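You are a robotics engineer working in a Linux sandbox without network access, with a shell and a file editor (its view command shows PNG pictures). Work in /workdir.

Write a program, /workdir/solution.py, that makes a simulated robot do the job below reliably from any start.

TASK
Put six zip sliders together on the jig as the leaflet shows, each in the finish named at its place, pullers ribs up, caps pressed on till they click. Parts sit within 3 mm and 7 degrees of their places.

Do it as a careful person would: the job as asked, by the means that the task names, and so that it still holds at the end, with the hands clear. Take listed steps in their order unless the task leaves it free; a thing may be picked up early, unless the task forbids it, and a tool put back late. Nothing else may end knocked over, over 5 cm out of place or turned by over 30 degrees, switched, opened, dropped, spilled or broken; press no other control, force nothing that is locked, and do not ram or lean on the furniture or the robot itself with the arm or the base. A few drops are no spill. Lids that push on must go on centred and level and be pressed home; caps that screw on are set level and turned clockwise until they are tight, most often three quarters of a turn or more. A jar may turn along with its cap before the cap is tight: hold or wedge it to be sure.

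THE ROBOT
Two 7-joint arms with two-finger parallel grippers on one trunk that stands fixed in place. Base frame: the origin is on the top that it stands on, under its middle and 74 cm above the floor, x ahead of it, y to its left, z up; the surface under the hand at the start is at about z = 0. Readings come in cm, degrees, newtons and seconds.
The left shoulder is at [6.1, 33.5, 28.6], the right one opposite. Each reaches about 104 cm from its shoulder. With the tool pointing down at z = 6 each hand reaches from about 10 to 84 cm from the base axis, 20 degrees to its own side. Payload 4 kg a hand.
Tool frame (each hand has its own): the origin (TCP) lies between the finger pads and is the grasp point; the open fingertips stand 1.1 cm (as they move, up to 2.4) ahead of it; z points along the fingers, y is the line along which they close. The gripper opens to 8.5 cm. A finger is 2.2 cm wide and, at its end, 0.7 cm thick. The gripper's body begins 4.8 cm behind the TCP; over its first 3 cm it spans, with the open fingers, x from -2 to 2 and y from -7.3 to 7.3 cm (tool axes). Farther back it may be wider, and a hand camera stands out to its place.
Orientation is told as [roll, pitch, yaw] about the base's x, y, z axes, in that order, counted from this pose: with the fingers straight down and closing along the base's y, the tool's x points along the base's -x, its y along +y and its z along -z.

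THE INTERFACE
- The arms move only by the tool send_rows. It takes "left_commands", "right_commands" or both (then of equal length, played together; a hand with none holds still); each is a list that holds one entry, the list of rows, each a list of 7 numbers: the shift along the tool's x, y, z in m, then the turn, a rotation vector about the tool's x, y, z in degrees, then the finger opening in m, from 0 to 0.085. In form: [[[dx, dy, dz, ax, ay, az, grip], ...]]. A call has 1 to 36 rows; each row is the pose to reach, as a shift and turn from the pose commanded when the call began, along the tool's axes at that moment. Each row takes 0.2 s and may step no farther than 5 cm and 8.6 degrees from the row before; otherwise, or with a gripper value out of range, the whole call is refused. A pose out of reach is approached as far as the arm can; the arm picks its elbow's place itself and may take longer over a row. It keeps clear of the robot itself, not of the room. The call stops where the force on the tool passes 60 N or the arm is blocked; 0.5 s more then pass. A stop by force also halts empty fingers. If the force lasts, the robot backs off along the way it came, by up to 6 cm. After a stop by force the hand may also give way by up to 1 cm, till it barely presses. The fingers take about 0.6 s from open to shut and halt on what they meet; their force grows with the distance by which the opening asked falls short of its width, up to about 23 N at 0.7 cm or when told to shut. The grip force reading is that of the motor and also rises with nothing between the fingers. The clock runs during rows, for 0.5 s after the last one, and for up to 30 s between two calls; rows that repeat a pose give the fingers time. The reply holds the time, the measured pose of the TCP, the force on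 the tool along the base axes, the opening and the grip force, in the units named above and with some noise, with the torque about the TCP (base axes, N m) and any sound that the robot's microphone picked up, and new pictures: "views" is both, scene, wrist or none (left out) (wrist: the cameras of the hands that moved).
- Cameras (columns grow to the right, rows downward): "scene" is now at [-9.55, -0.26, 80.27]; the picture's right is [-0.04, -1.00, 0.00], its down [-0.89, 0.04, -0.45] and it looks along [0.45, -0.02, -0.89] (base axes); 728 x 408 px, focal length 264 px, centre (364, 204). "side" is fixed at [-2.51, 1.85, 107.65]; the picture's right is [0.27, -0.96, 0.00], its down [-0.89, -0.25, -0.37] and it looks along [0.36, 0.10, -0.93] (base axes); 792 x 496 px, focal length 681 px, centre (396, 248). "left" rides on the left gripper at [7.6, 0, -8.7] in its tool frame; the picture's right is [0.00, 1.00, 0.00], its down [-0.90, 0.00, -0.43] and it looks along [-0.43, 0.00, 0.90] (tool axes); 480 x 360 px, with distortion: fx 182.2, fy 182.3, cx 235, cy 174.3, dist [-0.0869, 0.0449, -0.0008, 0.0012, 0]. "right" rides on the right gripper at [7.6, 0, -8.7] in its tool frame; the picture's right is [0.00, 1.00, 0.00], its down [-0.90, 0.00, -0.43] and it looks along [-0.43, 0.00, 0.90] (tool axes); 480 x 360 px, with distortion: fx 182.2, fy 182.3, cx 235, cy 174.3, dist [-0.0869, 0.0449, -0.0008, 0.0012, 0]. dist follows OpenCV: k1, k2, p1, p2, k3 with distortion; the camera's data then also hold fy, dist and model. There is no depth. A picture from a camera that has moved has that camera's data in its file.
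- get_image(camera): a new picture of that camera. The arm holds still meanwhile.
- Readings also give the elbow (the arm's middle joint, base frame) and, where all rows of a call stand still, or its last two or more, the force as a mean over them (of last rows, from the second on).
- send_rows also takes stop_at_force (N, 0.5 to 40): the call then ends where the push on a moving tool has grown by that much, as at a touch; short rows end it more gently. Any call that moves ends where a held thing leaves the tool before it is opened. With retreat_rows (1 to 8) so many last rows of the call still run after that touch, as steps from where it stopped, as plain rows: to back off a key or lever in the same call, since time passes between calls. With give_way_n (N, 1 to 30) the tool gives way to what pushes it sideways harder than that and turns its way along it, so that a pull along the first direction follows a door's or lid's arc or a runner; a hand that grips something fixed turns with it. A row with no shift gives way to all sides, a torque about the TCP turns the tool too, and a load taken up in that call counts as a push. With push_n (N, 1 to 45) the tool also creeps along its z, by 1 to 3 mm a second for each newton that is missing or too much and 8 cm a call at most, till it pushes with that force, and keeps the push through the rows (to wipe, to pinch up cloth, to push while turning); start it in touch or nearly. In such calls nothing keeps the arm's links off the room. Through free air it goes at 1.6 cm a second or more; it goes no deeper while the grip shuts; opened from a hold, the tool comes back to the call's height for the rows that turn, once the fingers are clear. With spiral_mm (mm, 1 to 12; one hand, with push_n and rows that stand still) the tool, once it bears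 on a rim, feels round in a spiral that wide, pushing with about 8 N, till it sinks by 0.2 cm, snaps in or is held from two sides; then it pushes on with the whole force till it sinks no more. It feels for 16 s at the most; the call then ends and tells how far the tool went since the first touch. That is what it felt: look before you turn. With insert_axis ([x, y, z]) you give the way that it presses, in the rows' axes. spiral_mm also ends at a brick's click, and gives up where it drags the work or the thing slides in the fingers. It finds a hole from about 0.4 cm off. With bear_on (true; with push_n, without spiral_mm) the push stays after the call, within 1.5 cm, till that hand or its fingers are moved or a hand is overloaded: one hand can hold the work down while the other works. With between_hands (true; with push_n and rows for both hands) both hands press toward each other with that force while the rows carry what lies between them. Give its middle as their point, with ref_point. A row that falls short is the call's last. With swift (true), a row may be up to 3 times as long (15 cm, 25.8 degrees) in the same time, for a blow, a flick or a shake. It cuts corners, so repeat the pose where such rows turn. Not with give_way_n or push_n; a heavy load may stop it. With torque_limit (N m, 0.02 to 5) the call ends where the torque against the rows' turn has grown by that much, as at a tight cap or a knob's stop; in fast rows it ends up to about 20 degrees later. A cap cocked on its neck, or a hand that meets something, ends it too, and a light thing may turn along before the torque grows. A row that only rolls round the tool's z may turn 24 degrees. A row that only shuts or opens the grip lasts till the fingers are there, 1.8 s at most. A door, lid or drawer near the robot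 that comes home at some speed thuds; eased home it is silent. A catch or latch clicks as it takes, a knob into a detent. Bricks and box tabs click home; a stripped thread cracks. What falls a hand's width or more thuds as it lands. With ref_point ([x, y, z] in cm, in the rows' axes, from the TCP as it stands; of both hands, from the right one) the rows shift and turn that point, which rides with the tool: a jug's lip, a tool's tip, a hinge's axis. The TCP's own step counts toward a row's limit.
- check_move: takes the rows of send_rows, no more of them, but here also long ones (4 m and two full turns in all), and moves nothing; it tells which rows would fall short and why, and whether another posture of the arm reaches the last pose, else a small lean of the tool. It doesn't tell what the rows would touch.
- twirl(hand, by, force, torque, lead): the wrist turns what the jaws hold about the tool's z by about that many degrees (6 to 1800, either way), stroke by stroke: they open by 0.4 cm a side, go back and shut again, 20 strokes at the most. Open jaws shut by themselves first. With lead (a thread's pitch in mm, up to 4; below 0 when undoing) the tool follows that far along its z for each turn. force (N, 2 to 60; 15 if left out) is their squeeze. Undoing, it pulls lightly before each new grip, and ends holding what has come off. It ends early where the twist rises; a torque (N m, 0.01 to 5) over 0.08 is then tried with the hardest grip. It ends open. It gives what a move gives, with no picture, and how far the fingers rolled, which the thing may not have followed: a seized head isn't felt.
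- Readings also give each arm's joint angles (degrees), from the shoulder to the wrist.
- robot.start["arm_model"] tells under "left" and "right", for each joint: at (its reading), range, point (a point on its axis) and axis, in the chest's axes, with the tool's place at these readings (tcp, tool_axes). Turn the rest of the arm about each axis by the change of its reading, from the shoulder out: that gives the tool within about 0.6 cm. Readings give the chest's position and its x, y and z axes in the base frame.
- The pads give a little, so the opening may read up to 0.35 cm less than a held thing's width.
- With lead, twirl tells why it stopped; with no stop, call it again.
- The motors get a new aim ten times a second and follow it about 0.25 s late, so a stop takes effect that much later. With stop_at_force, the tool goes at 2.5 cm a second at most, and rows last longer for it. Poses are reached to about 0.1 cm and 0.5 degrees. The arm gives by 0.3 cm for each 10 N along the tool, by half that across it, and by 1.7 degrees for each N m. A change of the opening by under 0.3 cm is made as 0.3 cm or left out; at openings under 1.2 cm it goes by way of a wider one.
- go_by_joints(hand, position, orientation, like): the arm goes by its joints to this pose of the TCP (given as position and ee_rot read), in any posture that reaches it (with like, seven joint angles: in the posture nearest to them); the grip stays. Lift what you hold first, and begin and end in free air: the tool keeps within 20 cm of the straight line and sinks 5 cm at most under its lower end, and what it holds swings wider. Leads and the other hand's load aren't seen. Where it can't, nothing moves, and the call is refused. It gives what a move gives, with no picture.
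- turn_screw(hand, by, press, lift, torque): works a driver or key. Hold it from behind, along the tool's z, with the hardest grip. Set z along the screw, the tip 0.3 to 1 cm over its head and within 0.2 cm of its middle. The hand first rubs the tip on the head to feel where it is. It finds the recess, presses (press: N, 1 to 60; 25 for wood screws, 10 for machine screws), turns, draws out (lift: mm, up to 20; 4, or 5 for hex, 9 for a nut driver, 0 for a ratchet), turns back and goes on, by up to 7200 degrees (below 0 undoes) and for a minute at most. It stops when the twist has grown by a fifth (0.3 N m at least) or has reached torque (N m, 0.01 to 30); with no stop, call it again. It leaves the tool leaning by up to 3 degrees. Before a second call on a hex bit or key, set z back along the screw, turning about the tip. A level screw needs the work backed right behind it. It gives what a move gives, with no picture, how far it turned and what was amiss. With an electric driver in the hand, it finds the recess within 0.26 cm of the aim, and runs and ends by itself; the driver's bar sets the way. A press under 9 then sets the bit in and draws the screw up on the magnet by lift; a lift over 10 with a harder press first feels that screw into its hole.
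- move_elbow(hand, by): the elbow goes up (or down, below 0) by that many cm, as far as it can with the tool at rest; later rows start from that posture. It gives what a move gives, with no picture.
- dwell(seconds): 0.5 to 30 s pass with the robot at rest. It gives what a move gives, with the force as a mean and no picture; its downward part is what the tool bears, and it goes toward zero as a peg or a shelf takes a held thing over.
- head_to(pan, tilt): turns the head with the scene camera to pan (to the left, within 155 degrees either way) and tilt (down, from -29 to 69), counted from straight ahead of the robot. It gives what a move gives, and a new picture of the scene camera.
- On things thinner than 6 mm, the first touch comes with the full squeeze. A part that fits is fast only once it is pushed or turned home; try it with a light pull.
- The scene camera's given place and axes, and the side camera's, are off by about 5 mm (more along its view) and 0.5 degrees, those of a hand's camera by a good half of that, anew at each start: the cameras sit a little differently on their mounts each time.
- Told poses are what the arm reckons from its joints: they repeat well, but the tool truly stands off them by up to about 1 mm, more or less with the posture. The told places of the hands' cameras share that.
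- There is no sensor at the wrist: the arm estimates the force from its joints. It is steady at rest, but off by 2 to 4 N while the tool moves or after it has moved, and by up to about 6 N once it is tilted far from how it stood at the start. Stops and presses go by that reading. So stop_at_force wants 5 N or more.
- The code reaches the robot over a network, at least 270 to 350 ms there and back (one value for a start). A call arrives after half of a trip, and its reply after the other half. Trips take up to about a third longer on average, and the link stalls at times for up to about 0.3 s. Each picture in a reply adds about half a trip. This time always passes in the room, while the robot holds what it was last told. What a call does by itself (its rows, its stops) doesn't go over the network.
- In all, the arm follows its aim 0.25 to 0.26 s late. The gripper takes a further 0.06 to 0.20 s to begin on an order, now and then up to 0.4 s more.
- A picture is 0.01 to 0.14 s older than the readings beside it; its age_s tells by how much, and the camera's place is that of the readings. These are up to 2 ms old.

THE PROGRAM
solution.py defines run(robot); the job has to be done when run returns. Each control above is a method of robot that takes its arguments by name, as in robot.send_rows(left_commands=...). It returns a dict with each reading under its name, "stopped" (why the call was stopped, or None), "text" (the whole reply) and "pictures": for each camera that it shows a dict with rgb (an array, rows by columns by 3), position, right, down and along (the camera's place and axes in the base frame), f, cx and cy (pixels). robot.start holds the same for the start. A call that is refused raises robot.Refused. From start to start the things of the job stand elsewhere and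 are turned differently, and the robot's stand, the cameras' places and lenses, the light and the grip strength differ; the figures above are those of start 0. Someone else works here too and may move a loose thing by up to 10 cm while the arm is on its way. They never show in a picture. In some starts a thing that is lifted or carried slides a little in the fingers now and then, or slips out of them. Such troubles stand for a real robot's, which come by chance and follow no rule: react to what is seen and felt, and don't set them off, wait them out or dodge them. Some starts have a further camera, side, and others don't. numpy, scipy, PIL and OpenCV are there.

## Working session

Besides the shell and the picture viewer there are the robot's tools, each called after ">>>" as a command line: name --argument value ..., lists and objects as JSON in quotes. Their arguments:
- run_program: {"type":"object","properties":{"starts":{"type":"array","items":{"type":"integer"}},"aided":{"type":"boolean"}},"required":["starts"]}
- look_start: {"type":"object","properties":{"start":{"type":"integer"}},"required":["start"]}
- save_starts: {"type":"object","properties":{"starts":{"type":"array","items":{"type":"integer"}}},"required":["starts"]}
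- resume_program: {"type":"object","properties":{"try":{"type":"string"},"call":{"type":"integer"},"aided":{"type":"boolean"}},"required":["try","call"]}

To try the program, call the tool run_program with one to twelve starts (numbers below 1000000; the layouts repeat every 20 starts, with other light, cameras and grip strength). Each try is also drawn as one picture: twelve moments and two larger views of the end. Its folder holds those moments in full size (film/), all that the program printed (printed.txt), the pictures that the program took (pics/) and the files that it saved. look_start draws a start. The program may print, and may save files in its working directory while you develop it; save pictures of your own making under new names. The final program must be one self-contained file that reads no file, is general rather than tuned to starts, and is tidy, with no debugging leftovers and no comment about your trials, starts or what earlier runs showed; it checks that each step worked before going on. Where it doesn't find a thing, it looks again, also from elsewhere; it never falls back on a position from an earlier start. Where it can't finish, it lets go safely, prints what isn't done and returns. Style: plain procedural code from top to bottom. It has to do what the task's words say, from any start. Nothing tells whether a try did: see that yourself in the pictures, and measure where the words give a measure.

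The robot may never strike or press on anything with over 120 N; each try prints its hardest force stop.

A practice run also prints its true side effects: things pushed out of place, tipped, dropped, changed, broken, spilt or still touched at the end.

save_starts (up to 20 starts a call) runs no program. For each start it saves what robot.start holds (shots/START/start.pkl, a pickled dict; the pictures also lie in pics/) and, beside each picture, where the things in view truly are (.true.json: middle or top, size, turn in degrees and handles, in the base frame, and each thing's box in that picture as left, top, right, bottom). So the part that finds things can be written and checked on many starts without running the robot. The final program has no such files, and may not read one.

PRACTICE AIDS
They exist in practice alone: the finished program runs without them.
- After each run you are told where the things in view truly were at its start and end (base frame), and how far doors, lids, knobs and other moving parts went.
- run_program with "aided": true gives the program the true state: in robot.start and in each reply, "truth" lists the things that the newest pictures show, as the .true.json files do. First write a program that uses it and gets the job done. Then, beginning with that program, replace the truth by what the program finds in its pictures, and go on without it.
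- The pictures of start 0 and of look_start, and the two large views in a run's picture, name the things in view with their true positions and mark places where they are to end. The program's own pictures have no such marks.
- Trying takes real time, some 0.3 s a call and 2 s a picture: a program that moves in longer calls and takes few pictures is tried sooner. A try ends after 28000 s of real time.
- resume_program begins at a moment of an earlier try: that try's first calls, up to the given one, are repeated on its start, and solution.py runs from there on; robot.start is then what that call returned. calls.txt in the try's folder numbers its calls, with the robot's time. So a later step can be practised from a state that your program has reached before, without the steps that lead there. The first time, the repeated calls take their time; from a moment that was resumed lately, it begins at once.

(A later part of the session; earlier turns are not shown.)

```bash
cd /workdir; cat src/c_find.py src/d_parts.py
```

```text
# ---------------------------------------------------------------- the camera, the jig and its labels

def find_mount(pictures):
    """Where a camera truly sits on its hand, from the open pads in its pictures."""
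    views = [make_view(picture, np.eye(4), frame(CAMERA_AT, CAMERA_AXES), 8.5) for picture in pictures]
    for view in views:
        view.free[:] = 1
    fits = [fit(OPEN_PADS, frame(start), views, (0.5, 0.5, 0.5, 0.01, 0.01, 0.01), nothing, (3, 2, 1.2, 0.8))
            for start in product((-0.5, -0.17, 0.17, 0.5), (-0.4, 0, 0.4), (-0.4, 0, 0.4))]
    return frame(CAMERA_AT - max(fits, key=lambda found: found.score).pose[:3, 3], CAMERA_AXES)


def grid(xs, ys, z):
    return np.stack(np.broadcast_arrays(xs[:, None], ys, z), axis=-1)


def overhead(views, images, masks, points):
    """The weighted mean of what the views show at these points, and the weight behind it."""
    total, weight = 0.0, 0.0
    for view, image, mask in zip(views, images, masks):
        pixels = project(view, points)
        sight = view.pose[:3, 3] - points
        share = (sample(mask, pixels) > 0.9) * (sight[..., 2] / np.linalg.norm(sight, axis=-1)) ** 3
        total, weight = total + share * sample(image, pixels), weight + share
    return (total / np.maximum(weight, 1e-6)).astype(np.float32), weight


def fit_jig(pose, views):
    return fit(JIG, pose, views, (1, 1, 0.001, 0.001, 0.001, 2), nothing)


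def find_jig(views):
    """The jig's pose, from its blue plate and its holders; None if it isn't seen."""
    points = grid(np.arange(8, 64, 0.2), np.arange(-55, 55, 0.2), PLATE_TOP)
    blues = [np.log((view.rgb[..., 2] + np.float32(8)) / (view.rgb[..., 0] + np.float32(8))) for view in views]
    blue = overhead(views, blues, [view.free for view in views], points)[0]
    plate = cv2.morphologyEx((blue > np.percentile(blue, (50, 97)).mean()).astype(np.uint8), cv2.MORPH_OPEN, np.ones((5, 5)))
    outlines = cv2.findContours(plate, cv2.RETR_EXTERNAL, cv2.CHAIN_APPROX_SIMPLE)[0]
    if not outlines:
        return None
    corners = cv2.boxPoints(cv2.minAreaRect(max(outlines, key=cv2.contourArea)))[:, ::-1] * 0.2 + points[0, 0, :2]
    short = min(corners[1] - corners[0], corners[2] - corners[1], key=np.linalg.norm)
    pose = frame((*corners.mean(0), PLATE_TOP), turn(z=heading(short * np.sign(short[0])))) @ frame((-np.mean(PLATE[:2]), 0, 0))
    views = [view for view in views if apart(view.pose[:3, 3], pose[:3, 3]) < 32]
    found = max((fit_jig(shifted(pose, x, y), views) for x in (-0.5, 0, 0.5) for y in (-1, 0, 1)), key=lambda found: found.score)
    return found.pose if max(found.shares, default=0) > 0.5 else None


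def find_leaflet(jig, views):
    """The leaflet's pose: it stands behind the board, but not always in the middle."""
    fits = [fit(LEAFLET, jig @ frame((0, y, 0)), views, (0.5, 0.5, 0.001, 0.001, 0.001, 0.1), nothing, (3, 1.5)) for y in np.arange(-14, 14, 0.5)]
    return max(fits, key=lambda found: found.score).pose


def standard(patch):
    """Lettering cut to its bounds, at one size, with mean 0 and length 1."""
    rows, columns = np.flatnonzero(patch.mean(1) > 0.3 * patch.mean(1).max()), np.flatnonzero(patch.max(0) > 0.45 * patch.max())
    patch = cv2.resize(patch[rows[0]:rows[-1] + 1, columns[0]:columns[-1] + 1], (72, 16), interpolation=cv2.INTER_AREA)
    patch = cv2.GaussianBlur(patch, (0, 0), 1.0)
    return unit((patch - cv2.GaussianBlur(patch, (0, 0), 4.0)).ravel())


def read_label(jig, views, y):
    """The finish named in front of the holder at y."""
    points = apply(jig, grid(LABEL_X + np.arange(0.85, -0.75, -0.04), y + np.arange(2.7, -2.7, -0.04), 0.0))
    patch = overhead(views, [view.grey for view in views], [view.free for view in views], points)[0]
    seen = standard(np.maximum(patch - np.median(patch), 0))
    likeness = {}
    for word in ("gold", "silver", "black"):
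        canvas = cv2.putText(np.zeros((90, 330), np.uint8), word.upper(), (10, 70), cv2.FONT_HERSHEY_SIMPLEX, 2.4, 255, 9)
        likeness[word] = seen @ standard(canvas.astype(np.float32))
    print(y, {k: round(float(v), 2) for k, v in likeness.items()})  #dev
    return max(likeness, key=likeness.get)


# ---------------------------------------------------------------- finding the loose parts

PAD = 100
SEARCH_RADIUS = {"body": 2.1, "puller": 3.2, "cap": 1.6}
SURE_SCORE = {"body": 3.6, "puller": 4.2, "cap": 1.8}
STEADY_LIES = {"body": [turn(x=by) @ turn(z=nose) for by, nose in ((0, 0), (90, -6.8), (-90, 6.8), (151, 0), (180, 0), (209, 0))],
               "puller": [np.eye(3)], "cap": [turn(x=by) for by in (0, 90, -90, 180)]}
COMPASS = np.array([turn(z=way)[:2, 0] for way in range(0, 360, 45)])
LEANS = [turn(*(by * way)) for by in (17, 33) for way in COMPASS]
LEANING_LIES = {"body": LEANS, "cap": LEANS + [turn(x=by) for by in (-120, -60, 60, 120)],
                "puller": [turn(y=by) for by in (-20, -10, 10, 20)] + [turn(x=by) for by in (-30, 30)]}


def cells_of(job, points):
    """The cells of the height maps, a millimetre each, under these points."""
    cells = ((undo(job.board, points)[..., :2] + (30, 70)) * 10).astype(int)
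    return np.clip(cells[..., 0], 0, 699), np.clip(cells[..., 1], 0, 1399)


def middle_of(part):
    return apply(part.pose, SHAPES[part.kind].middle)


def heap(job, ground, blocks):
    """A height map with these blocks added."""
    height = ground.copy()
    for block in sorted(blocks, key=lambda block: block[:, 2].max()):
        cv2.fillConvexPoly(height, cv2.convexHull(np.column_stack(cells_of(job, block)[::-1]).astype(np.int32)), block[:, 2].max())
    return np.maximum(height, ground)


def height_map(job, parts):
    """The ground with the holders and these parts on it."""
    return heap(job, job.ground, [apply(job.jig, block) for block in JIG.blocks[1:]]
                + [apply(part.pose, block) for part in parts for block in SHAPES[part.kind].blocks])


def note_supports(job):
    """Notes the ground (the table, the board, the rack and the plate) and all that a loose part can rest on."""
    slabs = [(job.board, BOARD, BOARD_TOP), (job.jig, PLATE, PLATE_TOP)] + [(job.board, rail, RAIL_TOP) for rail in RAILS]
    job.ground = heap(job, np.zeros((700, 1400)), [apply(pose, box_corners(np.add(sides[:2], (0.05, -0.05)), np.add(sides[2:], (0.05, -0.05)), [top - PLATE_TOP]))
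                                                   for pose, sides, top in slabs])
    job.rest = cv2.erode(height_map(job, [part for part in job.parts if part.seated]), np.ones((3, 3)))


def note_jig(job, pose):
    """Notes that the jig has slid to a new pose, with all that is on its holders."""
    change, job.jig = pose @ np.linalg.inv(job.jig), pose
    print("JIG MOVED", np.round(undo(job.board, pose[:3, 3]), 2), round(heading(pose[:, 0]), 1))  #dev
    for place in job.places:
        place.holder, place.hand = change @ place.holder, None
        for part in place.parts.values():
            part.pose = change @ part.pose
    note_supports(job)


def cover(job, place, but=None):
    """A test of which lines of sight near a place run into the ground, the jig or another known part."""
    others = [(SHAPES[part.kind], part.pose) for part in job.parts if part is not but and apart(middle_of(part), place) < 6]

    def hides(rays):
        hidden = rays[..., 2] < job.ground[cells_of(job, rays)] - 0.2
        for shape, pose in others + [(JIG, job.jig)]:
            hidden[:, 2:] |= inside(shape, undo(pose, rays[:, 2:]))
        return hidden.any(1)
    return hides


def corner_strength(view, points, seen):
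    """How strong the picture's edges are in their weakest direction, around these points of a level grid."""
    colour = np.log(cv2.GaussianBlur(sample(view.rgb, project(view, points)), (0, 0), 0.6) + np.float32(20))
    du, dv = gradients(colour - 0.5 * colour.mean(2, keepdims=True))
    damping = seen[..., None] / np.sqrt(np.sqrt((du ** 2 + dv ** 2).sum(2, keepdims=True)) + 0.03)
    uu, vv, uv = (cv2.GaussianBlur((a * b * damping ** 2).sum(2), (0, 0), 3.0) for a, b in ((du, du), (dv, dv), (du, dv)))
    return (uu + vv) / 2 - np.hypot((uu - vv) / 2, uv)


def find_spots(job, views):
    """Places where a loose part may lie, each with its strength, the strongest first."""
    points = apply(job.board, grid(np.arange(-24, 26, 0.2), np.arange(-52, 52, 0.2), 1.3 - PLATE_TOP))
    on_jig = [box_corners((-2.5, 3.8), (y - 1.3, y + 1.3), (0, 1.6)) for y in HOLDER_YS] + [box_corners((PLATE[0], -7.4), PLATE[2:], [0])]
    on_jig += [box_corners((PLATE[1] - 0.3, PLATE[1]), (side * 16.7, side * PLATE[3]), (-1, 0)) for side in (-1, 1)]
    leaflet = [box_corners((18.6, 45), (-23, 23), (-PLATE_TOP, -PLATE_TOP + 0.1)),
               np.vstack([box_corners([18.6], (-22, 22), [-PLATE_TOP]), box_corners([32], (-22, 22), (-PLATE_TOP, 23))])]
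    known = [apply(job.jig, block) for block in on_jig] + [apply(job.leaflet, block) for block in leaflet]
    total, weight = np.zeros((2, *points.shape[:2]))
    for view in views:
        mask, sight = view.free.copy(), view.pose[:3, 3] - points
        for block in known:
            if (undo(view.pose, block)[:, 2] > 0.5).any():
                paint(view, mask, block, 0)
        seen = cv2.erode(sample(mask, project(view, points)), np.ones((5, 5))) > 0.9
        share = (sight[..., 2] / np.linalg.norm(sight, axis=-1)) ** 4
        total = total + share * corner_strength(view, points, seen)
        weight = weight + share * cv2.GaussianBlur(seen.astype(float), (0, 0), 3.0)
    strength = total / np.maximum(weight, 0.3)
    strength = cv2.GaussianBlur(strength - ndimage.percentile_filter(strength, 30, (71, 1)), (0, 0), 3.5)
    peaks = (strength == ndimage.maximum_filter(strength, 7)) & (strength > 0.003) & (points[..., 0] > 9)
    for shoulder in job.shoulder.values():
        peaks &= apart(np.moveaxis(points, -1, 0), shoulder) > 6.5
    return sorted(zip(strength[peaks], points[peaks]), key=lambda spot: -spot[0])


def edge_maps(view):
    """For twelve directions, how good an edge (0 to 1) lies at or beside each pixel."""
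    maps = []
    uu, vv, uv = ((a * b).sum(2) for a, b in ((view.du, view.du), (view.dv, view.dv), (view.du, view.dv)))
    for way in np.radians(np.arange(0, 180, 15)).tolist():
        across = np.maximum((uu + vv) / 2 + (uu - vv) / 2 * math.cos(2 * way) + uv * math.sin(2 * way), 0)
        strength = np.maximum(np.sqrt(across) - 1.2 * np.sqrt(np.maximum(uu + vv - across, 0)), 0)
        maps.append(cv2.GaussianBlur(strength / (strength + 2.6 * float(view.grain)), (0, 0), 0.8))
    return np.pad(np.where(view.free > 0, maps, 0.25) - 0.25, ((0, 0), (PAD, PAD), (PAD, PAD))).astype(np.float32)


def search(job, kind, place, views, lies, leaning=False):
    """Lays a part on the ground around a place, in each lie and at each yaw; gives the poses that suit best first."""
    shape = SHAPES[kind]
    steps = np.arange(-1, 1.001, 0.16 / SEARCH_RADIUS[kind]) * SEARCH_RADIUS[kind]
    spots = (grid(steps, steps, 0.0) + (place[0], place[1], 0)).reshape(-1, 3)
    rows, columns = cells_of(job, spots)
    for view in views:
        if not hasattr(view, "edges"):
            view.edges = edge_maps(view)
    found = []
    for lie, yaw in product(lies, np.arange(0, 180 if kind == "cap" else 360, 6 if kind == "puller" else 10)):
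        axes = turn(z=yaw) @ lie
        arms = (shape.points - shape.middle) @ axes.T
        under = arms[(shape.points[:, 2] < 0.01) | (arms[:, 2] < arms[:, 2].min() + 0.1)][::2]
        reach = np.round(10 * under @ job.board[:3, :3]).astype(int)
        ground = job.rest.take((rows * 1400 + columns)[:, None] + reach[:, 0] * 1400 + reach[:, 1], mode="clip")
        spots[:, 2] = (ground - under[:, 2]).max(1)
        touches = ground - under[:, 2] > spots[:, 2:] - 0.25
        steady = (touches.astype(np.float32) @ (under[:, :2] @ COMPASS.T > -0.3).astype(np.float32)).all(1)
        if leaning:
            steady &= np.where(touches, ground, 0).max(1) > np.where(touches, ground, 9).min(1) + 0.2
        if not steady.any():
            continue
        centres = spots[steady]
        centre, score = centres[np.argmin(np.linalg.norm(centres[:, :2] - place[:2], axis=1))], 0.0
        for view in views:
            sight = in_sight(shape, frame(centre - axes @ shape.middle, axes), view, nothing, anywhere=True)
            _, height, width = view.edges.shape
            origins = np.round(np.clip(project(view, centres), -20, (width - 2 * PAD + 20, height - 2 * PAD + 20)) + PAD)
            offsets = np.round(project(view, centre + arms[sight.seen]) - project(view, centre))
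            ways = np.round(heading(sight.normals.T) / 15) % 12
            index = (origins @ (1, width)).astype(int)[:, None] + (offsets @ (1, width) + ways * width * height).astype(int)
            score = score + view.edges.take(index, mode="clip") @ (sight.weights * np.where(sight.outline, 1.0, 0.6))
        found.append((score.max(), frame(centres[score.argmax()] - axes @ shape.middle, axes)))
    return [pose for _, pose in sorted(found, key=lambda pair: -pair[0])]


def near_a_step(job, kind, pose):
    shape = SHAPES[kind]
    return np.ptp(job.rest[cells_of(job, apply(pose, shape.middle + 1.3 * (shape.points - shape.middle)))]) > 0.2


def borne(job, kind, pose):
    """Whether the ground touches a part all round its middle."""
    points = apply(pose, SHAPES[kind].points)
    gaps = points[:, 2] - job.rest[cells_of(job, points)]
    arms = points[gaps < 0.22] - apply(pose, SHAPES[kind].middle)
    return (arms[:, :2] @ COMPASS.T > -0.35).any(0).all()


def hollow_shade(pose, views):
    """How much darker (0 to 1) the pictures are where a cap in this pose would show its hollow."""
    cap, shades = SHAPES["cap"], []
    hollow = box_corners(np.arange(-0.7, 0.71, 0.1), (-0.12, 0, 0.12), (0.15, 0.28))
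    skin = box_corners(np.arange(-0.8, 0.81, 0.1), (-0.2, 0, 0.2), (0.3, 0.5, 0.7))
    for view in views:
        toward = unit(undo(pose, view.pose[:3, 3]) - cap.middle) * np.arange(0.05, 1.3, 0.05)[:, None]
        bare = hollow[~inside(cap, hollow[:, None] + toward).any(1)]
        walled = skin[inside(cap, skin[:, None] + toward).sum(1) > 1]
        if len(bare) > 5 and len(walled) > 5:
            dark, light = (np.median(sample(view.grey, project(view, apply(pose, points)))) + 5 for points in (bare, walled))
            shades.append(1 - dark / light)
    return np.clip(np.mean(shades), 0, 1) if shades else 0.0


def settle(job, kind, pose, views, but=None):
    """Fits a part that lies about so: in the nearest steady lie, or leaning where there is something to lean on."""
    shape = SHAPES[kind]
    middle = apply(pose, shape.middle)
    hides = cover(job, middle, but)
    fits = []
    if near_a_step(job, kind, pose):
        fits.append(fit(shape, pose, views, (0.5, 0.5, 0.3, 8, 8, 8), hides, floor=lambda points: job.rest[cells_of(job, points)]))
        fits[0].flat, pose = False, fits[0].pose
        fits[0].score -= (0.16 if borne(job, kind, pose) else 0.3) * abs(fits[0].score)
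        middle = apply(pose, shape.middle)
    lie = min(STEADY_LIES[kind], key=lambda lie: angle_between(lie[2], pose[2, :3]))
    if not fits or angle_between(lie[2], pose[2, :3]) < 14:
        axes = turn(z=heading((pose[:3, :3] @ lie.T)[:, 0])) @ lie
        pose = frame(middle - axes @ shape.middle, axes)
        points = apply(pose, shape.middle + 0.85 * (shape.points - shape.middle))
        pose[2, 3] += job.rest[cells_of(job, points)].max() - apply(pose, shape.points)[:, 2].min()
        fits.append(fit(shape, pose, views, (0.5, 0.5, 0.02, 0.001, 0.001, 8), hides))
        fits[-1].flat = lie is STEADY_LIES[kind][0]
    found = max(fits, key=lambda found: found.score)
    tilt = angle_between(found.pose[:3, 2], (0, 0, 1))
    if kind == "cap" and tilt > 55:
        found.score *= 0.92 + 0.7 * hollow_shade(found.pose, views)
    found.kind, found.score = kind, found.score / len(views) * (1.0 if tilt < 55 else 0.96 if tilt < 125 else 0.85)
    return found


def colour_of(found, views):
    """How yellow a part looks, and how bright beside the rest of the picture."""
    shape = SHAPES[found.kind]
    cells = shape.low + (np.argwhere(shape.filled[::3, ::3, ::3]) * 3 + 0.5) * CELL
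    points = apply(found.pose, shape.middle + 0.75 * (cells - shape.middle))
    looks = []
    for view in views:
        pixels = project(view, points)
        pixels = pixels[sample(view.free, pixels) > 0.9]
        if len(pixels) > 10:
            colours = np.log(sample(view.rgb, pixels) + 4.0)
            looks.append((np.median(colours[:, 0] - colours[:, 2]),
                          np.percentile(colours.mean(1), 30) - np.log(np.median(view.grey[view.free > 0]) + 4.0)))
    return np.mean(looks, axis=0) if looks else (0, 0)


def rated(job, found, views):
    """Notes a fit's finish, and how sure it is that a part is there: from 1 on there is little doubt."""
    yellow, bright = colour_of(found, views)
    found.colour = yellow, bright  #dev
    found.finish = "gold" if yellow > 0.62 else "silver" if bright > -0.42 else "black"
    off_colour = np.clip(min(abs(yellow) - 0.18, 0.9 - yellow), 0, 0.5)
    edges = min(found.score / SURE_SCORE[found.kind] / (0.85 if found.finish == "black" else 1), (np.mean(found.shares) - 0.22) / 0.17)
    ends = undo(job.jig, apply(found.pose, SHAPES[found.kind].middle + [(-1, 0, 0), (1, 0, 0)]))
    on_lettering = found.kind == "cap" and found.finish != "gold" and (np.abs(ends[:, :2] - (LABEL_X, 0)) < (0.55, 17)).all()
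    found.trust = edges * (1 - 1.5 * off_colour) * (0.55 if on_lettering else 1)
    return found


def overlaps(job, found, but):
    shape = SHAPES[found.kind]
    core = apply(found.pose, shape.middle + 0.7 * (shape.points - shape.middle))
    for part in job.parts:
        if part is not but and apart(middle_of(part), core[0]) < 7:
            other = SHAPES[part.kind]
            if (np.abs(undo(part.pose, core) - other.middle) < 0.42 * other.size).all(1).mean() > 0.25:
                return True
    return False


def seat_of(place, kind):
    """Where a part belongs: by the holder for a body, by the body for the others."""
    if kind == "body":
        return place.holder @ frame(SEAT[kind])
    body = place.parts["body"].pose
    x, y, _ = undo(place.holder, apply(body, np.subtract(SEAT["cap"], SEAT["body"])))
    if kind == "cap":
        return frame(apply(place.holder, (x, y, SEAT["cap"][2])), body[:3, :3])
    return place.holder @ frame((x, y, 0), turn(z=heading((4.9, -y)))) @ frame(np.subtract(SEAT[kind], (SEAT["cap"][0], 0, 0)))


def fit_at_seat(job, place, kind, views, but):
    """The best fit for a part at or near its seat."""
    seat = seat_of(place, kind)
    hides = cover(job, seat[:3, 3], but)
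    if kind == "body":
        starts, slack = [(x, 0, 0) for x in (0, -0.4, -0.8, -1.3, -1.8, -2.3)], (0.3, 0.2, 0.001, 0.001, 0.001, 3)
    else:
        starts, slack = [(0, 0, 0), (0, 0, 0.5), (0.35, 0, 0.4), (-0.35, 0, 0.4), (0, 0.4, 0.3), (0, -0.4, 0.3)], (0.3, 0.3, 0.2, 2, 3, 5)
    found = max((fit(SHAPES[kind], seat @ frame(start), views, slack, hides) for start in starts), key=lambda found: found.score)
    found.pose[2, 3] = max(found.pose[2, 3], seat[2, 3])
    found.kind, found.score, found.flat = kind, found.score / len(views), angle_between(found.pose[:3, 2], (0, 0, 1)) < 8
    log_seat(job, place, found)  #dev
    return rated(job, found, views)


def identify(job, spot, views, kinds, but=None):
    """The part that best explains what the views show around a spot; None if none does."""
    def fits_for(kind, lies, count, leaning=False):
        poses = search(job, kind, spot, views, lies, leaning)[:count]
        return [rated(job, settle(job, kind, pose, views, but), views) for pose in poses]

    def best_of(fits):
        fits = [found for found in fits if found.trust > 0.6 and not overlaps(job, found, but)]
        return max(fits, key=lambda found: (found.trust >= 1, found.score), default=None)

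    if len(views) < 2:
        return None
    fits = [found for kind in kinds for found in fits_for(kind, STEADY_LIES[kind][:1], 4)]
    fits += [fit_at_seat(job, place, kind, views, but) for place in job.places for kind in kinds
             if len(place.parts) == KINDS.index(kind) and apart(seat_of(place, kind)[:3, 3], spot) < 2.5]
    best = best_of(fits)
    if best and best.flat and np.mean(best.shares) > 0.58:
        kinds = [best.kind] if best.kind == "cap" or (best.kind == "body" and near_a_step(job, "body", best.pose)) else []
    for kind in kinds:
        fits += [found for lie in STEADY_LIES[kind][1:] for found in fits_for(kind, [lie], 2)]
        fits += fits_for(kind, LEANING_LIES[kind], 8, True)
    return best_of(fits)
```

```bash
cd /workdir; cat src/e_move.py src/f_stock.py
```

```text
# ---------------------------------------------------------------- moving the arms

CLEAR_HEIGHT = 5.2
PLAIN_POSTURE = [-19, 17, 0, 105, 0, 58, 0]
HAND_BALLS = np.array([(0, 0, z, 4.6) for z in (-9.5, -14, -19, -25, -31)] + [(7.6, 0, -9.5, 2.8), (6, 0, -13.5, 2.8)]
                      + [(x, side * y, z, radius) for side in (-1, 1)
                         for x, y, z, radius in ((0, 1.5, 0, 1.6), (0, 4.2, -2, 1.6), (0, 5.2, -5.5, 2.1), (4, 2, -17.5, 4))])


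def hand_at(position, yaw, pitch=0.0):
    """A tool pose: fingers down, turned by yaw, with the camera's side raised by pitch."""
    return frame(position, turn(z=yaw) @ turn(y=pitch) @ DOWN)


def tool_pose(job, hand):
    axes = Rotation.from_euler("xyz", job.now[hand + "_ee_rot"], degrees=True).as_matrix() @ DOWN
    return frame(job.now[hand + "_position"], axes)


def yaw_and_lean(pose):
    axis = np.cross([0, 0, -1], pose[:3, 2])
    lean = unit(axis) * angle_between(pose[:3, 2], (0, 0, -1))
    return heading((turn(*-lean) @ pose[:3, :3] @ DOWN)[:, 0]), lean


def wrist_rolls(job, hand, poses):
    """How far the wrist is rolled from the middle of its range at each pose."""
    x, z = poses[:, :3, 0], poses[:, :3, 2]
    out = poses[:, :3, 3] - 31 * z - job.shoulder[hand]
    return wrap(heading((x + z * x[:, 2:] / (1 - z[:, 2:])).T) - heading(out.T))


def room(job, hand, poses):
    """Least clearance at each pose: from the robot's columns, the leaflet, the ends of the arm's reach,
    and the postures with the upper arm upright, in which the shoulder's joints wind up."""
    centres, radii = apply_all(poses, HAND_BALLS[:, :3]), HAND_BALLS[:, 3]
    wrist = (poses[:, :3, 3] - 31 * poses[:, :3, 2] - job.shoulder[hand]).T
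    reach, outward = np.linalg.norm(wrist, axis=0), np.sign(job.shoulder[hand][1]) * poses[:, 1, 3]
    upright = np.hypot(np.hypot(*wrist[:2]) - 6.5, wrist[2] - 41.6) - 31.4
    gaps = [reach - 25.0, 71.5 - reach, upright, 30 + outward, 57 - outward]
    for (x, y, _), radius in [(shoulder, 5.5) for shoulder in job.shoulder.values()] + [((0, 0, 0), 8.0)]:
        gaps.append((np.hypot(centres[..., 0] - x, centres[..., 1] - y) - radii - radius).min(1))
    if job.leaflet is not None:
        x, y, z = np.moveaxis(undo(job.leaflet, centres), -1, 0)
        gaps.append((np.maximum.reduce([0.858 * (19.1 - x) + 0.513 * (z + 1.2), np.abs(y) - 22, z - 26]) - radii).min(1))
        gaps.append((26 - x).min(1))
    return np.min(gaps, axis=0)


def strain(job, hand, poses):
    """How awkward each pose is for an arm: about 0 if easy, over 100 if it can't be done."""
    rolls, gaps = np.abs(wrist_rolls(job, hand, poses)), room(job, hand, poses)
    leans = np.degrees(np.arccos(np.clip(-poses[:, 2, 2], -1, 1)))
    return (leans / 12 + (rolls / 100) ** 3 + np.maximum(2.5 - gaps, 0)
            + 100 * (gaps < 0.5) + 100 * (rolls > 140))


def path(job, hand, goals, step=4.5):
    """Poses, one for each row, through the goals; the hand turns the way that its wrist has room for."""
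    at, joints = job.aim[hand], job.now[hand + "_joint angles"]
    felt = job.roll_sign[hand] * (joints[4] + joints[6])
    roll = felt + wrap(wrist_rolls(job, hand, at[None])[0] - felt)
    poses = []
    for goal in goals:
        (yaw, lean), (goal_yaw, goal_lean) = yaw_and_lean(at), yaw_and_lean(goal)
        by, goal_roll = wrap(goal_yaw - yaw), wrist_rolls(job, hand, goal[None])[0]
        if abs(by) > 30:
            by = goal_roll - roll + wrap(by - goal_roll + roll)
        roll += by + wrap(goal_roll - roll - by)
        shift = goal[:3, 3] - at[:3, 3]
        count = math.ceil(max(np.linalg.norm(shift) / step, (abs(by) + np.linalg.norm(goal_lean - lean)) / 7.5) - 1e-3)
        for share in np.linspace(0, 1, max(count, 1) + 1)[1:]:
            axes = turn(*(lean + share * (goal_lean - lean))) @ turn(z=yaw + share * by) @ DOWN
            poses.append(frame(at[:3, 3] + share * shift, axes))
        at = goal
    return poses


def move(job, hand, goals=(), opening=None, hold=0, step=4.5, touching=False, **options):
    """Takes a hand through the goals; gives False if it was stopped on the way.

    A hand that ends up touching nothing is then taken to be where it reads, which corrects its next move.
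    """
    if opening is not None:
        job.opening[hand] = opening
    poses = path(job, hand, goals, step) or [job.aim[hand]]
    poses += poses[-1:] * hold
    while poses:
        now, poses = poses[:22], poses[22:]
        rows = [[*pose[:3, 3] / 100, *Rotation.from_matrix(pose[:3, :3]).as_rotvec(degrees=True), job.opening[hand] / 100]
                for pose in np.linalg.inv(job.aim[hand]) @ np.array(now)]
        extras = {name: value for name, value in options.items() if name != "views" or not poses}
        job.now = job.robot.send_rows(**{hand + "_commands": [np.array(rows).tolist()]}, **extras)
        log_call(job, hand, now[-1])  #dev
        job.clicks += "snap" in job.now["text"]
        short = np.abs(tool_pose(job, hand) - now[-1])
        stopped = bool(job.now["stopped"]) or ("out of reach" in job.now["text"] and (short[:3, 3].max() > 0.4 or short[:3, :3].max() > 0.05))
        job.aim[hand] = now[-1] if (poses or touching) and not stopped else tool_pose(job, hand)
        if stopped:
            return False
    return True


def raised(job, hand, pose):
    """The pose, lifted if need be till the fingers and what they hold pass over everything on the table."""
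    points = box_corners((-1.1, 1.1), (-2.5, 2.5), [2.4])
    if job.held is not None:
        points = np.vstack([points, apply(np.linalg.inv(job.held.grip), SHAPES[job.held.kind].points)])
    return shifted(pose, z=max(0.0, CLEAR_HEIGHT - apply(pose, points)[:, 2].min()))


def route(job, hand, goal):
    """Goals that lead up, across and down to a pose, round the robot's columns and the leaflet."""
    first, last = raised(job, hand, job.aim[hand]), raised(job, hand, goal)
    side = np.sign(job.shoulder[hand][1])
    stops = [(x, side * y, z) for z in (8, 16) for x, y in ((36, 26), (34, 12), (30, 0), (40, 38), (28, 12))]
    ways = [[]] + [[frame(stop, end[:3, :3])] for stop in stops for end in (last, first)]
    ways += [[frame(stop, first[:3, :3]), frame(stop, last[:3, :3])] for stop in stops]
    need, gaps = min(0.8, *room(job, hand, np.array([first, last]))) - 0.05, []
    for way in ways:
        gaps.append(room(job, hand, np.array([first] + path(job, hand, [first, *way, last]))).min())
        if gaps[-1] > need:
            break
    return [first, *ways[np.argmax(gaps)], last, goal]


def wound_up(job, hand):
    joints = job.now[hand + "_joint angles"]
    return joints[1] < 0 or abs(joints[2]) > 55


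def park(job, hand):
    """Takes a hand out of the other's way, and its arm to a plain posture."""
    side = np.sign(job.shoulder[hand][1])
    place, yaw = (42, side * 45, 22), wrap(180 + side * 20)

    def away():
        return np.linalg.norm(job.aim[hand][:3, 3] - place) > 3

    for _ in range(2):
        if away():
            move(job, hand, route(job, hand, hand_at(place, yaw)))
    if away():
        move(job, hand, [shifted(job.aim[hand], z=8)])
    if away() or wound_up(job, hand):
        print("  by joints", hand, job.now[hand + "_joint angles"])  #dev
        with suppress(job.robot.Refused):
            job.now = job.robot.go_by_joints(hand=hand, position=list(map(float, place)), orientation=[0, 0, float(yaw)], like=PLAIN_POSTURE)
            log_call(job, hand, hand_at(place, yaw))  #dev
            job.aim[hand] = tool_pose(job, hand)


def travel(job, hand, goal, opening=None, **options):
    """Takes a hand to a pose in free air, with the other one out of its way."""
    park(job, HANDS[hand == "left"])
    clear = raised(job, hand, job.aim[hand])
    if clear[2, 3] > job.aim[hand][2, 3] + 1.0 and (opening not in (None, job.opening[hand]) or wound_up(job, hand)):
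        move(job, hand, [clear])
    if wound_up(job, hand):
        print("  elbow", hand, job.now[hand + "_joint angles"])  #dev
        with suppress(job.robot.Refused):
            job.now = job.robot.move_elbow(hand=hand, by=25)
            log_call(job, hand, job.aim[hand])  #dev
        print("  elbow now", job.now[hand + "_joint angles"])  #dev
    if wound_up(job, hand) and job.held is None:
        park(job, hand)
    return move(job, hand, route(job, hand, goal), opening, **options)


def width(job, hand):
    return job.now[hand + "_grip_width"]


def photograph(job, hand, goal=None, opening=None):
    """A view from a pose of the hand, or from where it is."""
    if goal is None or not travel(job, hand, goal, opening, hold=3, views="wrist"):
        move(job, hand, hold=2, views="wrist")
    log_picture(job, hand)  #dev
    return make_view(job.now["pictures"][hand], tool_pose(job, hand), job.mount[hand], width(job, hand))


def lookouts(job, hand, point, height):
    """Three poses from which the camera sees a point from three sides, and how awkward they are."""
    across, sets = unit(np.cross((0, 0, 1), point - job.shoulder[hand])), []
    slants = np.pad(np.vstack([(0, 0), 0.3 * COMPASS, 0.6 * COMPASS]), ((0, 0), (0, 1)))
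    for lean, yaw in product((0, 12, 24, 36), range(0, 360, 20)):
        axes = turn(*(across * lean)) @ turn(z=yaw) @ DOWN
        above = raised(job, hand, frame(point + (0, 0, height) - axes @ CAMERA_AT, axes))
        sets.append(np.tile(above, (len(slants), 3, 1, 1)))
        sets[-1][..., :3, 3] += height * (slants[:, None] + np.array([(0.07, -0.33, 0), (0.07, 0.33, 0), (-0.44, 0, 0)]) @ turn(z=yaw).T)
    poses, lens = np.reshape(sets, (-1, 4, 4)), job.lens[hand]
    around = apply_all(np.linalg.inv(poses), point + box_corners((-1.7, 0, 1.7), (-1.7, 0, 1.7), [0]))
    costs = strain(job, hand, poses) + 30 * (sample(lens.free, project(lens, around)) < 0.9).mean(1)
    costs += 0.004 * np.abs(wrist_rolls(job, hand, poses) - wrist_rolls(job, hand, job.aim[hand][None]))
    costs = costs.reshape(len(sets), -1, 3).mean(2) + 8 * np.linalg.norm(slants, axis=1)
    return poses.reshape(-1, 3, 4, 4)[costs.argmin()], costs.min()


def survey_poses(job, hand):
    side = np.sign(job.shoulder[hand][1])
    stations = ((39, 41, 21, 0), (31, 39, 11, 80), (29, 15, 14, 50), (18, 9, 11, 30), (42, 21, 19, -10))
    return [hand_at((x, side * y, z), 180 + side * yaw) for x, y, z, yaw in stations]


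def survey(job):
    """Views of the whole table."""
    return [photograph(job, hand, pose, 8.5) for hand in HANDS for pose in survey_poses(job, hand)]


def follow_jig(job, views, point):
    """Checks in close views of a point on the jig that it stands where it did, and finds it anew if not."""
    found = fit_jig(job.jig, views)
    print("  jig share", np.round(found.shares, 2)) if np.mean(found.shares) < 0.55 else None  #dev
    pose = found.pose if np.mean(found.shares) > 0.42 else find_jig(survey(job))
    if pose is not None and (apart(apply(pose, undo(job.jig, point)), point) > 0.4 or angle_between(pose[:3, 0], job.jig[:3, 0]) > 2):
        note_jig(job, pose)


def look_at(job, point, hand=None, height=14.5):
    """Three views of a point, by the given hand or else the one that does it best; fewer if there is no room for them."""
    point = np.array([point[0], point[1], job.rest[cells_of(job, np.array(point))] + 0.8])
    x, y, _ = undo(job.jig, point)
    hand = hand or HANDS[int(y < -15.5 * (x > 7))]
    choices = [(*lookouts(job, side, point, above), side, above) for side in HANDS for above in {height, 14.5}]
    poses, _, hand, _ = min(choices, key=lambda choice: choice[1] + 4 * (choice[2] != hand) + 6 * (choice[3] != height))
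    poses = [pose for pose in poses if room(job, hand, pose[None])[0] > 0.2]
    job.look = SimpleNamespace(hand=hand, views=[photograph(job, hand, pose, 8.5) for pose in poses])
    if poses and -8 < x < 5 and abs(y) < 18:
        follow_jig(job, job.look.views, point)
    return job.look.views


# ---------------------------------------------------------------- keeping track of the parts

def missing(job):
    """The kinds and finishes of which too few parts are known."""
    finishes = [place.finish for place in job.places]
    return {(kind, finish) for kind in KINDS for finish in finishes
            if sum(part.kind == kind and part.finish == finish for part in job.parts) < finishes.count(finish)}


def from_known_parts(job, spot):
    return min([apart(apply(part.pose, SHAPES[part.kind].points).T, spot).min() for part in job.parts], default=9.0)


def add_part(job, found, hand):
    """Notes a part that was found; if it is at all doubtful, only one that is missing and hasn't proved false before."""
    likely = (found.kind, found.finish) in missing(job) and all(apart(middle_of(found), spot) > 0.8 for spot in job.false)
    if (likely or found.trust > 1.25) and not overlaps(job, found, None):
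        job.parts.append(SimpleNamespace(kind=found.kind, finish=found.finish, pose=found.pose, flat=found.flat, trust=found.trust,
                                         hand=hand, seated=False, confirmed=False, regrip=False, failures=0, misses=0))


def examine(job, spots, margin, looks):
    """Looks closely at spots that lie a margin off the known parts, till no part is missing; gives the doubtful finds."""
    def open_question(spot):
        return missing(job) and from_known_parts(job, spot) >= margin and job.now["time"] < TIME_ALLOWED

    doubts = []
    for _ in range(looks):
        spots = list(filter(open_question, spots))
        if not spots:
            break
        views, again = look_at(job, spots[0]), []
        for spot in filter(open_question, [spot for spot in spots if apart(spot, spots[0]) < 4.5]):
            kinds = [kind for kind in KINDS if any(kind == other for other, _ in missing(job))
                     and (kind != "puller" or margin < 0.5 or abs(undo(job.jig, spot)[1]) < 18)]
            found = identify(job, spot, views, kinds)
            if found and found.trust < 1.6 and apart(middle_of(found), spot) > 0.8:
                found = max(found, identify(job, middle_of(found), views, kinds) or found, key=lambda found: found.score)
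            log_found(job, "examine", spot, found)  #dev
            job.examined.append(spot)
            if found and found.trust >= 1:
                add_part(job, found, job.look.hand)
            elif found:
                doubts.append(found)
                again += [middle_of(found)] * (apart(middle_of(found), spots[0]) > 2.5)
        spots = again + [spot for spot in spots if apart(spot, spots[0]) >= 4.5]
    return doubts


def take_stock(job, views, doubts=()):
    """Looks for the missing parts: at the plainest spots in these views, then at faint ones and on the jig, where they
    don't stand out. Each round prefers spots that weren't examined yet, and takes more doubtful finds as its last resort."""
    spots = find_spots(job, views)
    plain = sorted((spot for strength, spot in spots if strength > 0.012), key=lambda spot: -spot[1])
    doubts = [*doubts, *examine(job, plain, 0.9, 30)]
    if job.rounds:
        spots += [(0.006, spot) for spot in apply(job.jig, box_corners((LABEL_X, -2.5, 0.3, 3.1), np.arange(-16.8, 16.9, 2.8), [0]))]
    spots.sort(key=lambda spot: -spot[0] * 0.3 ** sum(apart(spot[1], other) < 1 for other in job.examined))
    doubts += examine(job, [spot for _, spot in spots], 0.35, 12 if job.rounds else 6)
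    for found in sorted(doubts, key=lambda found: -found.trust):
        if found.trust > 0.85 - 0.1 * job.rounds:
            add_part(job, found, None)
    job.rounds += 1


def lose(job, part, spot):
    """Gives up a part's known pose and looks for it: around a spot, then everywhere."""
    job.parts = [other for other in job.parts if other is not part]
    print("lost", part.finish, part.kind, np.round(spot, 1).tolist())  #dev
    if not missing(job):
        return
    spots = [(strength * (1.2 - apart(near, spot) / 13), near) for strength, near in find_spots(job, look_at(job, spot, height=22))]
    doubts = examine(job, [near for strength, near in sorted(spots, key=lambda pair: -pair[0]) if strength > 0.005], 0.45, 3)
    doubts += examine(job, [spot + (x, y, 0) for x, y in [(0, 0), *2.6 * COMPASS]], 0.0, 1)
    if missing(job):
        take_stock(job, survey(job), doubts)


def update(job, part, found):
    part.pose, part.flat, part.trust = found.pose, found.flat, found.trust
    part.finish = found.finish if found.trust >= 1.3 else part.finish
    part.hand, job.fresh = job.look.hand, part


def look_again(job, part, hand=None, views=None):
    """Measures afresh how a loose part lies; gives False if it isn't there any more."""
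    views = views or look_at(job, middle_of(part), hand)
    found = identify(job, middle_of(part), views, [part.kind], part)
    log_found(job, "again", middle_of(part), found)  #dev
    if not found or (found.finish != part.finish and found.trust < 1.3):
        lose(job, part, middle_of(part))
        return False
    update(job, part, found)
    return True
```

```bash
cd /workdir; cat src/g_plan.py
```

```text
# ---------------------------------------------------------------- choosing grips

FACES = {"body": [(1, 1.72, box_corners(np.linspace(0.4, 1.65, 6), [0], np.linspace(0.05, 1.05, 6))),
                  (0, 3.4, box_corners([0], np.linspace(-0.65, 0.65, 6), np.linspace(0.05, 1.05, 6)))],
         "cap": [(1, 0.88, box_corners(np.linspace(-0.95, 0.95, 8), [0], np.linspace(0.1, 0.7, 5))),
                 (0, 2.06, box_corners([0], np.linspace(-0.36, 0.36, 5), np.linspace(0.1, 0.7, 5)))],
         "puller": []}
BODY_BULGE = box_corners((-1.2, -0.8, -0.4, 0.0, 0.2), [0], (0.1, 0.5, 1.0))
TIPPING = {"body": 48, "puller": 40, "cap": 30}


def finger_points(opening, held_width):
    """Points on the hand's lower side, as the fingers go from an opening to a width."""
    points = []
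    for gap in np.linspace(held_width + 0.35, opening, 3):
        points.append(box_corners(np.linspace(-1.1, 1.1, 8), gap / 2 + np.array([0.02, 0.4, 0.8]), [tip_depth(gap)]))
    tip, half = tip_depth(opening), opening / 2
    points += [box_corners((-1.1, 1.1), (half, half + 0.8), tip - np.array([0.4, 0.8, 1.3, 2.0, 3.0])),
               box_corners((-0.8, 0, 0.8), [half + 1.1], [tip - 0.7]), box_corners((-0.9, 0, 0.9), [half + 1.7], [tip - 2.0]),
               box_corners((-1.6, 0, 1.6), [half + 3.4], [tip - 3.5]), box_corners((-2.1, 2.1), (1, 3, 5, 7.4), [-4.8]),
               box_corners((-4.0, 4.0), (1, 3), (-7.0, -9.5)), box_corners([9.5], [2.0], (-7.5, -10.0))]
    points = np.vstack(points)
    return np.vstack([points, points * (1, -1, 1)])


def obstacles(job, but):
    """Height maps of all but one part: with a tight margin round each thing, and with a wide one."""
    height = height_map(job, [part for part in job.parts if part is not but])
    return [cv2.dilate(height, cv2.getStructuringElement(cv2.MORPH_ELLIPSE, (size, size))) for size in (3, 9)]


def headroom(job, height, poses, points):
    points = apply_all(poses, points)
    return (points[..., 2] - height[cells_of(job, points)]).min(1)


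def on_pad_corner(point, yaw, pitch, held_width):
    """The tool pose that puts the lower corner of the pads at a point."""
    axes = hand_at((0, 0, 0), yaw, pitch)[:3, :3]
    return frame(point - axes @ (math.copysign(1.1, -pitch), 0, tip_depth(held_width)), axes)


def grip_of(grip, held_width, cost, least=None, fits=False):
    """A tool pose in a part's frame, with the width that it spans and the least that the fingers may shut to."""
    return SimpleNamespace(grip=grip, width=held_width, cost=cost, least=least or held_width - 0.4, fits=fits)


def fitting_grips(kind):
    """Grips that leave room to fit a part on the jig."""
    if kind == "body":
        return [grip_of(hand_at((1.5, 0, 2.58), yaw), 1.72, 0.0, fits=True) for yaw in (180, 0)]
    if kind == "cap":
        return [grip_of(hand_at((0, 0, 2.61), yaw), 0.88, 0.0, fits=True) for yaw in (180, 0)]
    return [grip_of(hand_at((0, 0, 0.12 + tip_depth(1.7)), yaw), 1.7, 12.0, fits=True) for yaw in (180, 0)] + [
        grip_of(on_pad_corner(np.array([x, 0, -depth]), yaw, pitch, 1.7), 1.7, cost + 0.85 - x, fits=True)
        for yaw, pitch in ((180, -15), (0, 15)) for x in (0.85, 0.3) for depth, cost in ((0.35, 0.0), (0.2, 2.0), (0.0, 4.0))]


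def carrying_grips(part):
    """Grips across a part's flat faces, at any pitch."""
    grips = []
    for (axis, held_width, face), sign in product(FACES[part.kind], (1, -1)):
        closing, up = sign * np.eye(3)[axis], part.pose[2, :3]
        if abs(closing @ up) > 0.7:
            continue
        down = unit(closing * (closing @ up) - up)
        for pitch in range(-40, 41, 10):
            ahead = turn(*(closing * pitch)) @ down
            axes = np.column_stack([np.cross(closing, ahead), closing, ahead])
            for shift, depth in product(np.arange(-1.2, 1.3, 0.3), np.arange(-0.1, 0.8, 0.15)):
                grip = frame(face.mean(0) + axes @ (shift, 0, depth - tip_depth(held_width)), axes)
                covered = [(np.abs(x) < 1.05) & (z < tip_depth(held_width) - 0.05)
                           for x, _, z in (undo(grip, face).T, undo(grip, BODY_BULGE).T)]
                share = covered[0].mean()
                if share > 0.25 and not (part.kind == "body" and axis == 1 and covered[1].any()):
                    grips.append(grip_of(grip, held_width, 7 * (1 - share) + 30 * max(0.45 - share, 0) + 0.4 * abs(shift) + 0.5 * (axis == 0)))
    return grips


def loose_grips(part):
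    """Grips from any side on whatever of a part stands out; it turns in the fingers as they shut."""
    shape, grips = SHAPES[part.kind], []
    for yaw, (pitch, roll) in product(range(0, 360, 15), ((0, 0), (20, 0), (-20, 0), (35, 0), (-35, 0), (-42, 0), (0, 17), (0, -17))):
        axes = part.pose[:3, :3].T @ hand_at((0, 0, 0), yaw, pitch)[:3, :3] @ turn(x=roll)
        x, y, z = ((shape.points - shape.middle) @ axes).T
        askew = min(angle_between(np.abs(axes[:, 1]), axis) for axis in np.eye(3))
        for shift, depth in product(np.linspace(-0.7, 0.7, 5) * x.max(), (0.25, 0.45, 0.7, 1.1)):
            beside = np.abs(x - shift) < 1.1
            tip = z[beside].min() + depth
            between = beside & (z < tip)
            span = math.ceil(np.ptp(y[between]) / 0.25) * 0.25
            if between.mean() > 0.15 and 0.8 < span < 3.9:
                middle = (shift, (y[between].min() + y[between].max()) / 2, tip - tip_depth(span))
                grips.append(grip_of(frame(shape.middle + axes @ middle, axes), span, 6 + askew / 8 + abs(shift) + 2 / depth, 0.7))
    return grips


def ways_to_take(job, part, grips, maps):
    """Those of the grips that the fingers have room for, each with a pose, an opening and a cost."""
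    ways = []
    for held_width in {grip.width for grip in grips}:
        group = [grip for grip in grips if grip.width == held_width]
        aligned = part.pose @ np.array([grip.grip for grip in group])
        openings = held_width + np.array([1.6, 1.1, 0.65])
        for skew in (0,) if part.flat or group[0].least == 0.7 else (0, 12, -12, 24, -24):
            poses = aligned @ frame((0, 0, 2.0), turn(x=skew)) @ frame((0, 0, -2.0))
            failures = sum((np.abs(poses - failed) < (0.3, 0.3, 0.3, 1.2)).all((1, 2)) for failed in job.failed_grips)
            costs = []
            for opening, cost in zip(openings, (0.0, 0.7, 2.5)):
                points = finger_points(opening, held_width)
                tight, wide = (np.minimum(headroom(job, height, poses, points), headroom(job, height, poses, points - (0, 0, 1.0)))
                               for height in maps)
                costs.append(cost + 100 * (tight < 0.08) + 3.0 * (wide < 0.05) + 6 * failures + abs(skew) / 5)
            for grip, pose, options in zip(group, poses, np.transpose(costs)):
                if options.min() < 100:
                    ways.append(SimpleNamespace(**{**vars(grip), "pose": pose, "opening": openings[options.argmin()], "cost": grip.cost + options.min()}))
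    return ways


def in_lane(place, part):
    """Whether a body stands before its holder, or on it, so that it can be slid home."""
    x, y, z = undo(place.holder, part.pose[:3, 3])
    return part.flat and -7.2 < x < -1 and abs(y) < 0.8 and abs(z) < 0.3 and angle_between(part.pose[:3, 0], place.holder[:3, 0]) < 20


def way_to_set_down(job, hand, part, way, place, maps):
    """The best pose in which to let go of a part for a new grip, and its cost."""
    shape = SHAPES[part.kind]
    if part.kind == "puller":
        spots = np.vstack([apply(job.board, [(RACK_X, y, 0) for y in np.arange(-13, 13.1, 2.6)]),
                           apply(job.jig, [(-5.8, y, 0) for y in (-12, -6, 0, 6, 12)])])
    else:
        spots = apply(job.jig, [(LANE_X, y, 0) for y in np.arange(-14, 14.1, 2.8)])
    spot_costs = np.minimum(apart(spots.T, place.holder[:3, 3]) - 5.5, 20) / 6
    if part.kind == "body":
        spot_costs += 4 * (spot_costs > 0.05)
    if part.kind == "puller":
        spot_costs = 5.0 * (np.arange(len(spots)) > 10)
    for other in job.parts:
        if other is not part and not other.seated:
            spot_costs += 100 * (apart(spots.T, middle_of(other)) < 4.2)
    upright = np.degrees(np.arctan2(way.grip[2, 0], -way.grip[2, 2]))
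    pitches = {float(np.clip(upright + np.clip(-upright, -by, by), -30, 65)) for by in (0, 12, 24, 36)} | {np.clip(upright, -30, 55)}
    turns = np.array([hand_at((0, 0, 0), heading(job.jig[:, 0]) + yaw, pitch) for pitch in pitches for yaw in range(0, 360, 30)])
    poses = np.tile(turns, (len(spots), 1, 1))
    body = undo(way.grip, shape.points[::4])
    poses[:, :3, 3] = np.repeat(spots, len(turns), axis=0) - apply_all(poses, undo(way.grip, shape.middle)[None])[:, 0]
    gaps = headroom(job, job.ground, poses, body)
    lifts = np.maximum(0.04 - gaps, 0.08 - headroom(job, maps[1], poses, finger_points(way.width + 1.0, way.width)))
    if part.kind == "puller":
        lifts = np.where(lifts + gaps < 0.5, 0.04 - gaps, lifts)
    poses[:, 2, 3] += lifts
    lying = poses @ np.linalg.inv(way.grip)
    tilts = np.degrees(np.arccos(np.clip(lying[:, 2, 2], -1, 1)))
    yaws = wrap(heading(lying[:, :3, 0].T) - heading(job.jig[:, 0]))
    yaws = np.abs(wrap(2 * yaws) / 2 if part.kind == "cap" else yaws)
    costs = (np.repeat(spot_costs, len(turns)) + strain(job, hand, poses) + 6 * (lifts + gaps) + tilts / 10 + 14 * (tilts > TIPPING[part.kind])
             + 10 * np.abs(lying[:, 2, 0]) * (tilts > TIPPING[part.kind]) + yaws / 45 + 3 * (yaws > 10) + 100 * (headroom(job, maps[0], poses, body) < -0.1))
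    return poses[costs.argmin()], costs.min()


def best_way(job, part, place, ways, maps):
    """The cheapest of these ways to take a part, with the hand for it and any stop at which to set the part down."""
    best = None
    for hand in HANDS if ways else ():
        poses = np.array([way.pose for way in ways])
        costs = np.maximum(strain(job, hand, poses), strain(job, hand, poses @ frame((0, 0, -3.5))))
        costs += [way.cost + 1.0 * (hand != part.hand) for way in ways]
        for index in np.argsort(costs + [6 * (not way.fits) for way in ways])[:150]:
            way, cost = ways[index], costs[index]
            if cost > (100 if best is None else best.cost - 6 * (not way.fits)):
                continue
            stop, onward = None, 100
            if way.fits:
                onward = strain(job, hand, (seat_of(place, part.kind) @ way.grip)[None])[0]
            if onward >= 100:
                stop, onward = way_to_set_down(job, hand, part, way, place, maps)
                onward += 6
            if cost + onward < (100 if best is None else best.cost):
                best = SimpleNamespace(**{**vars(way), "hand": hand, "stop": stop, "cost": cost + onward})
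    return best


def plan_grip(job, part, place, may_fit=True):
    """The best way to take a part: to fit it at its place at once, or else to set it down for a better grip."""
    maps = obstacles(job, part)
    ways = ways_to_take(job, part, fitting_grips(part.kind) + carrying_grips(part), maps)
    if part.kind == "body":
        on_tongue = undo(place.holder, part.pose[:3, 3])[0] > -4.1
        may_fit &= in_lane(place, part) and (on_tongue or not part.regrip)
    else:
        may_fit &= (part.flat or part.kind == "puller") and not part.regrip
    for way in ways:
        way.fits &= may_fit
    plan = best_way(job, part, place, ways, maps)
    if plan is None or plan.cost > 35 or part.misses > 1:
        plan = best_way(job, part, place, ways + ways_to_take(job, part, loose_grips(part), maps), maps)
    return plan
```

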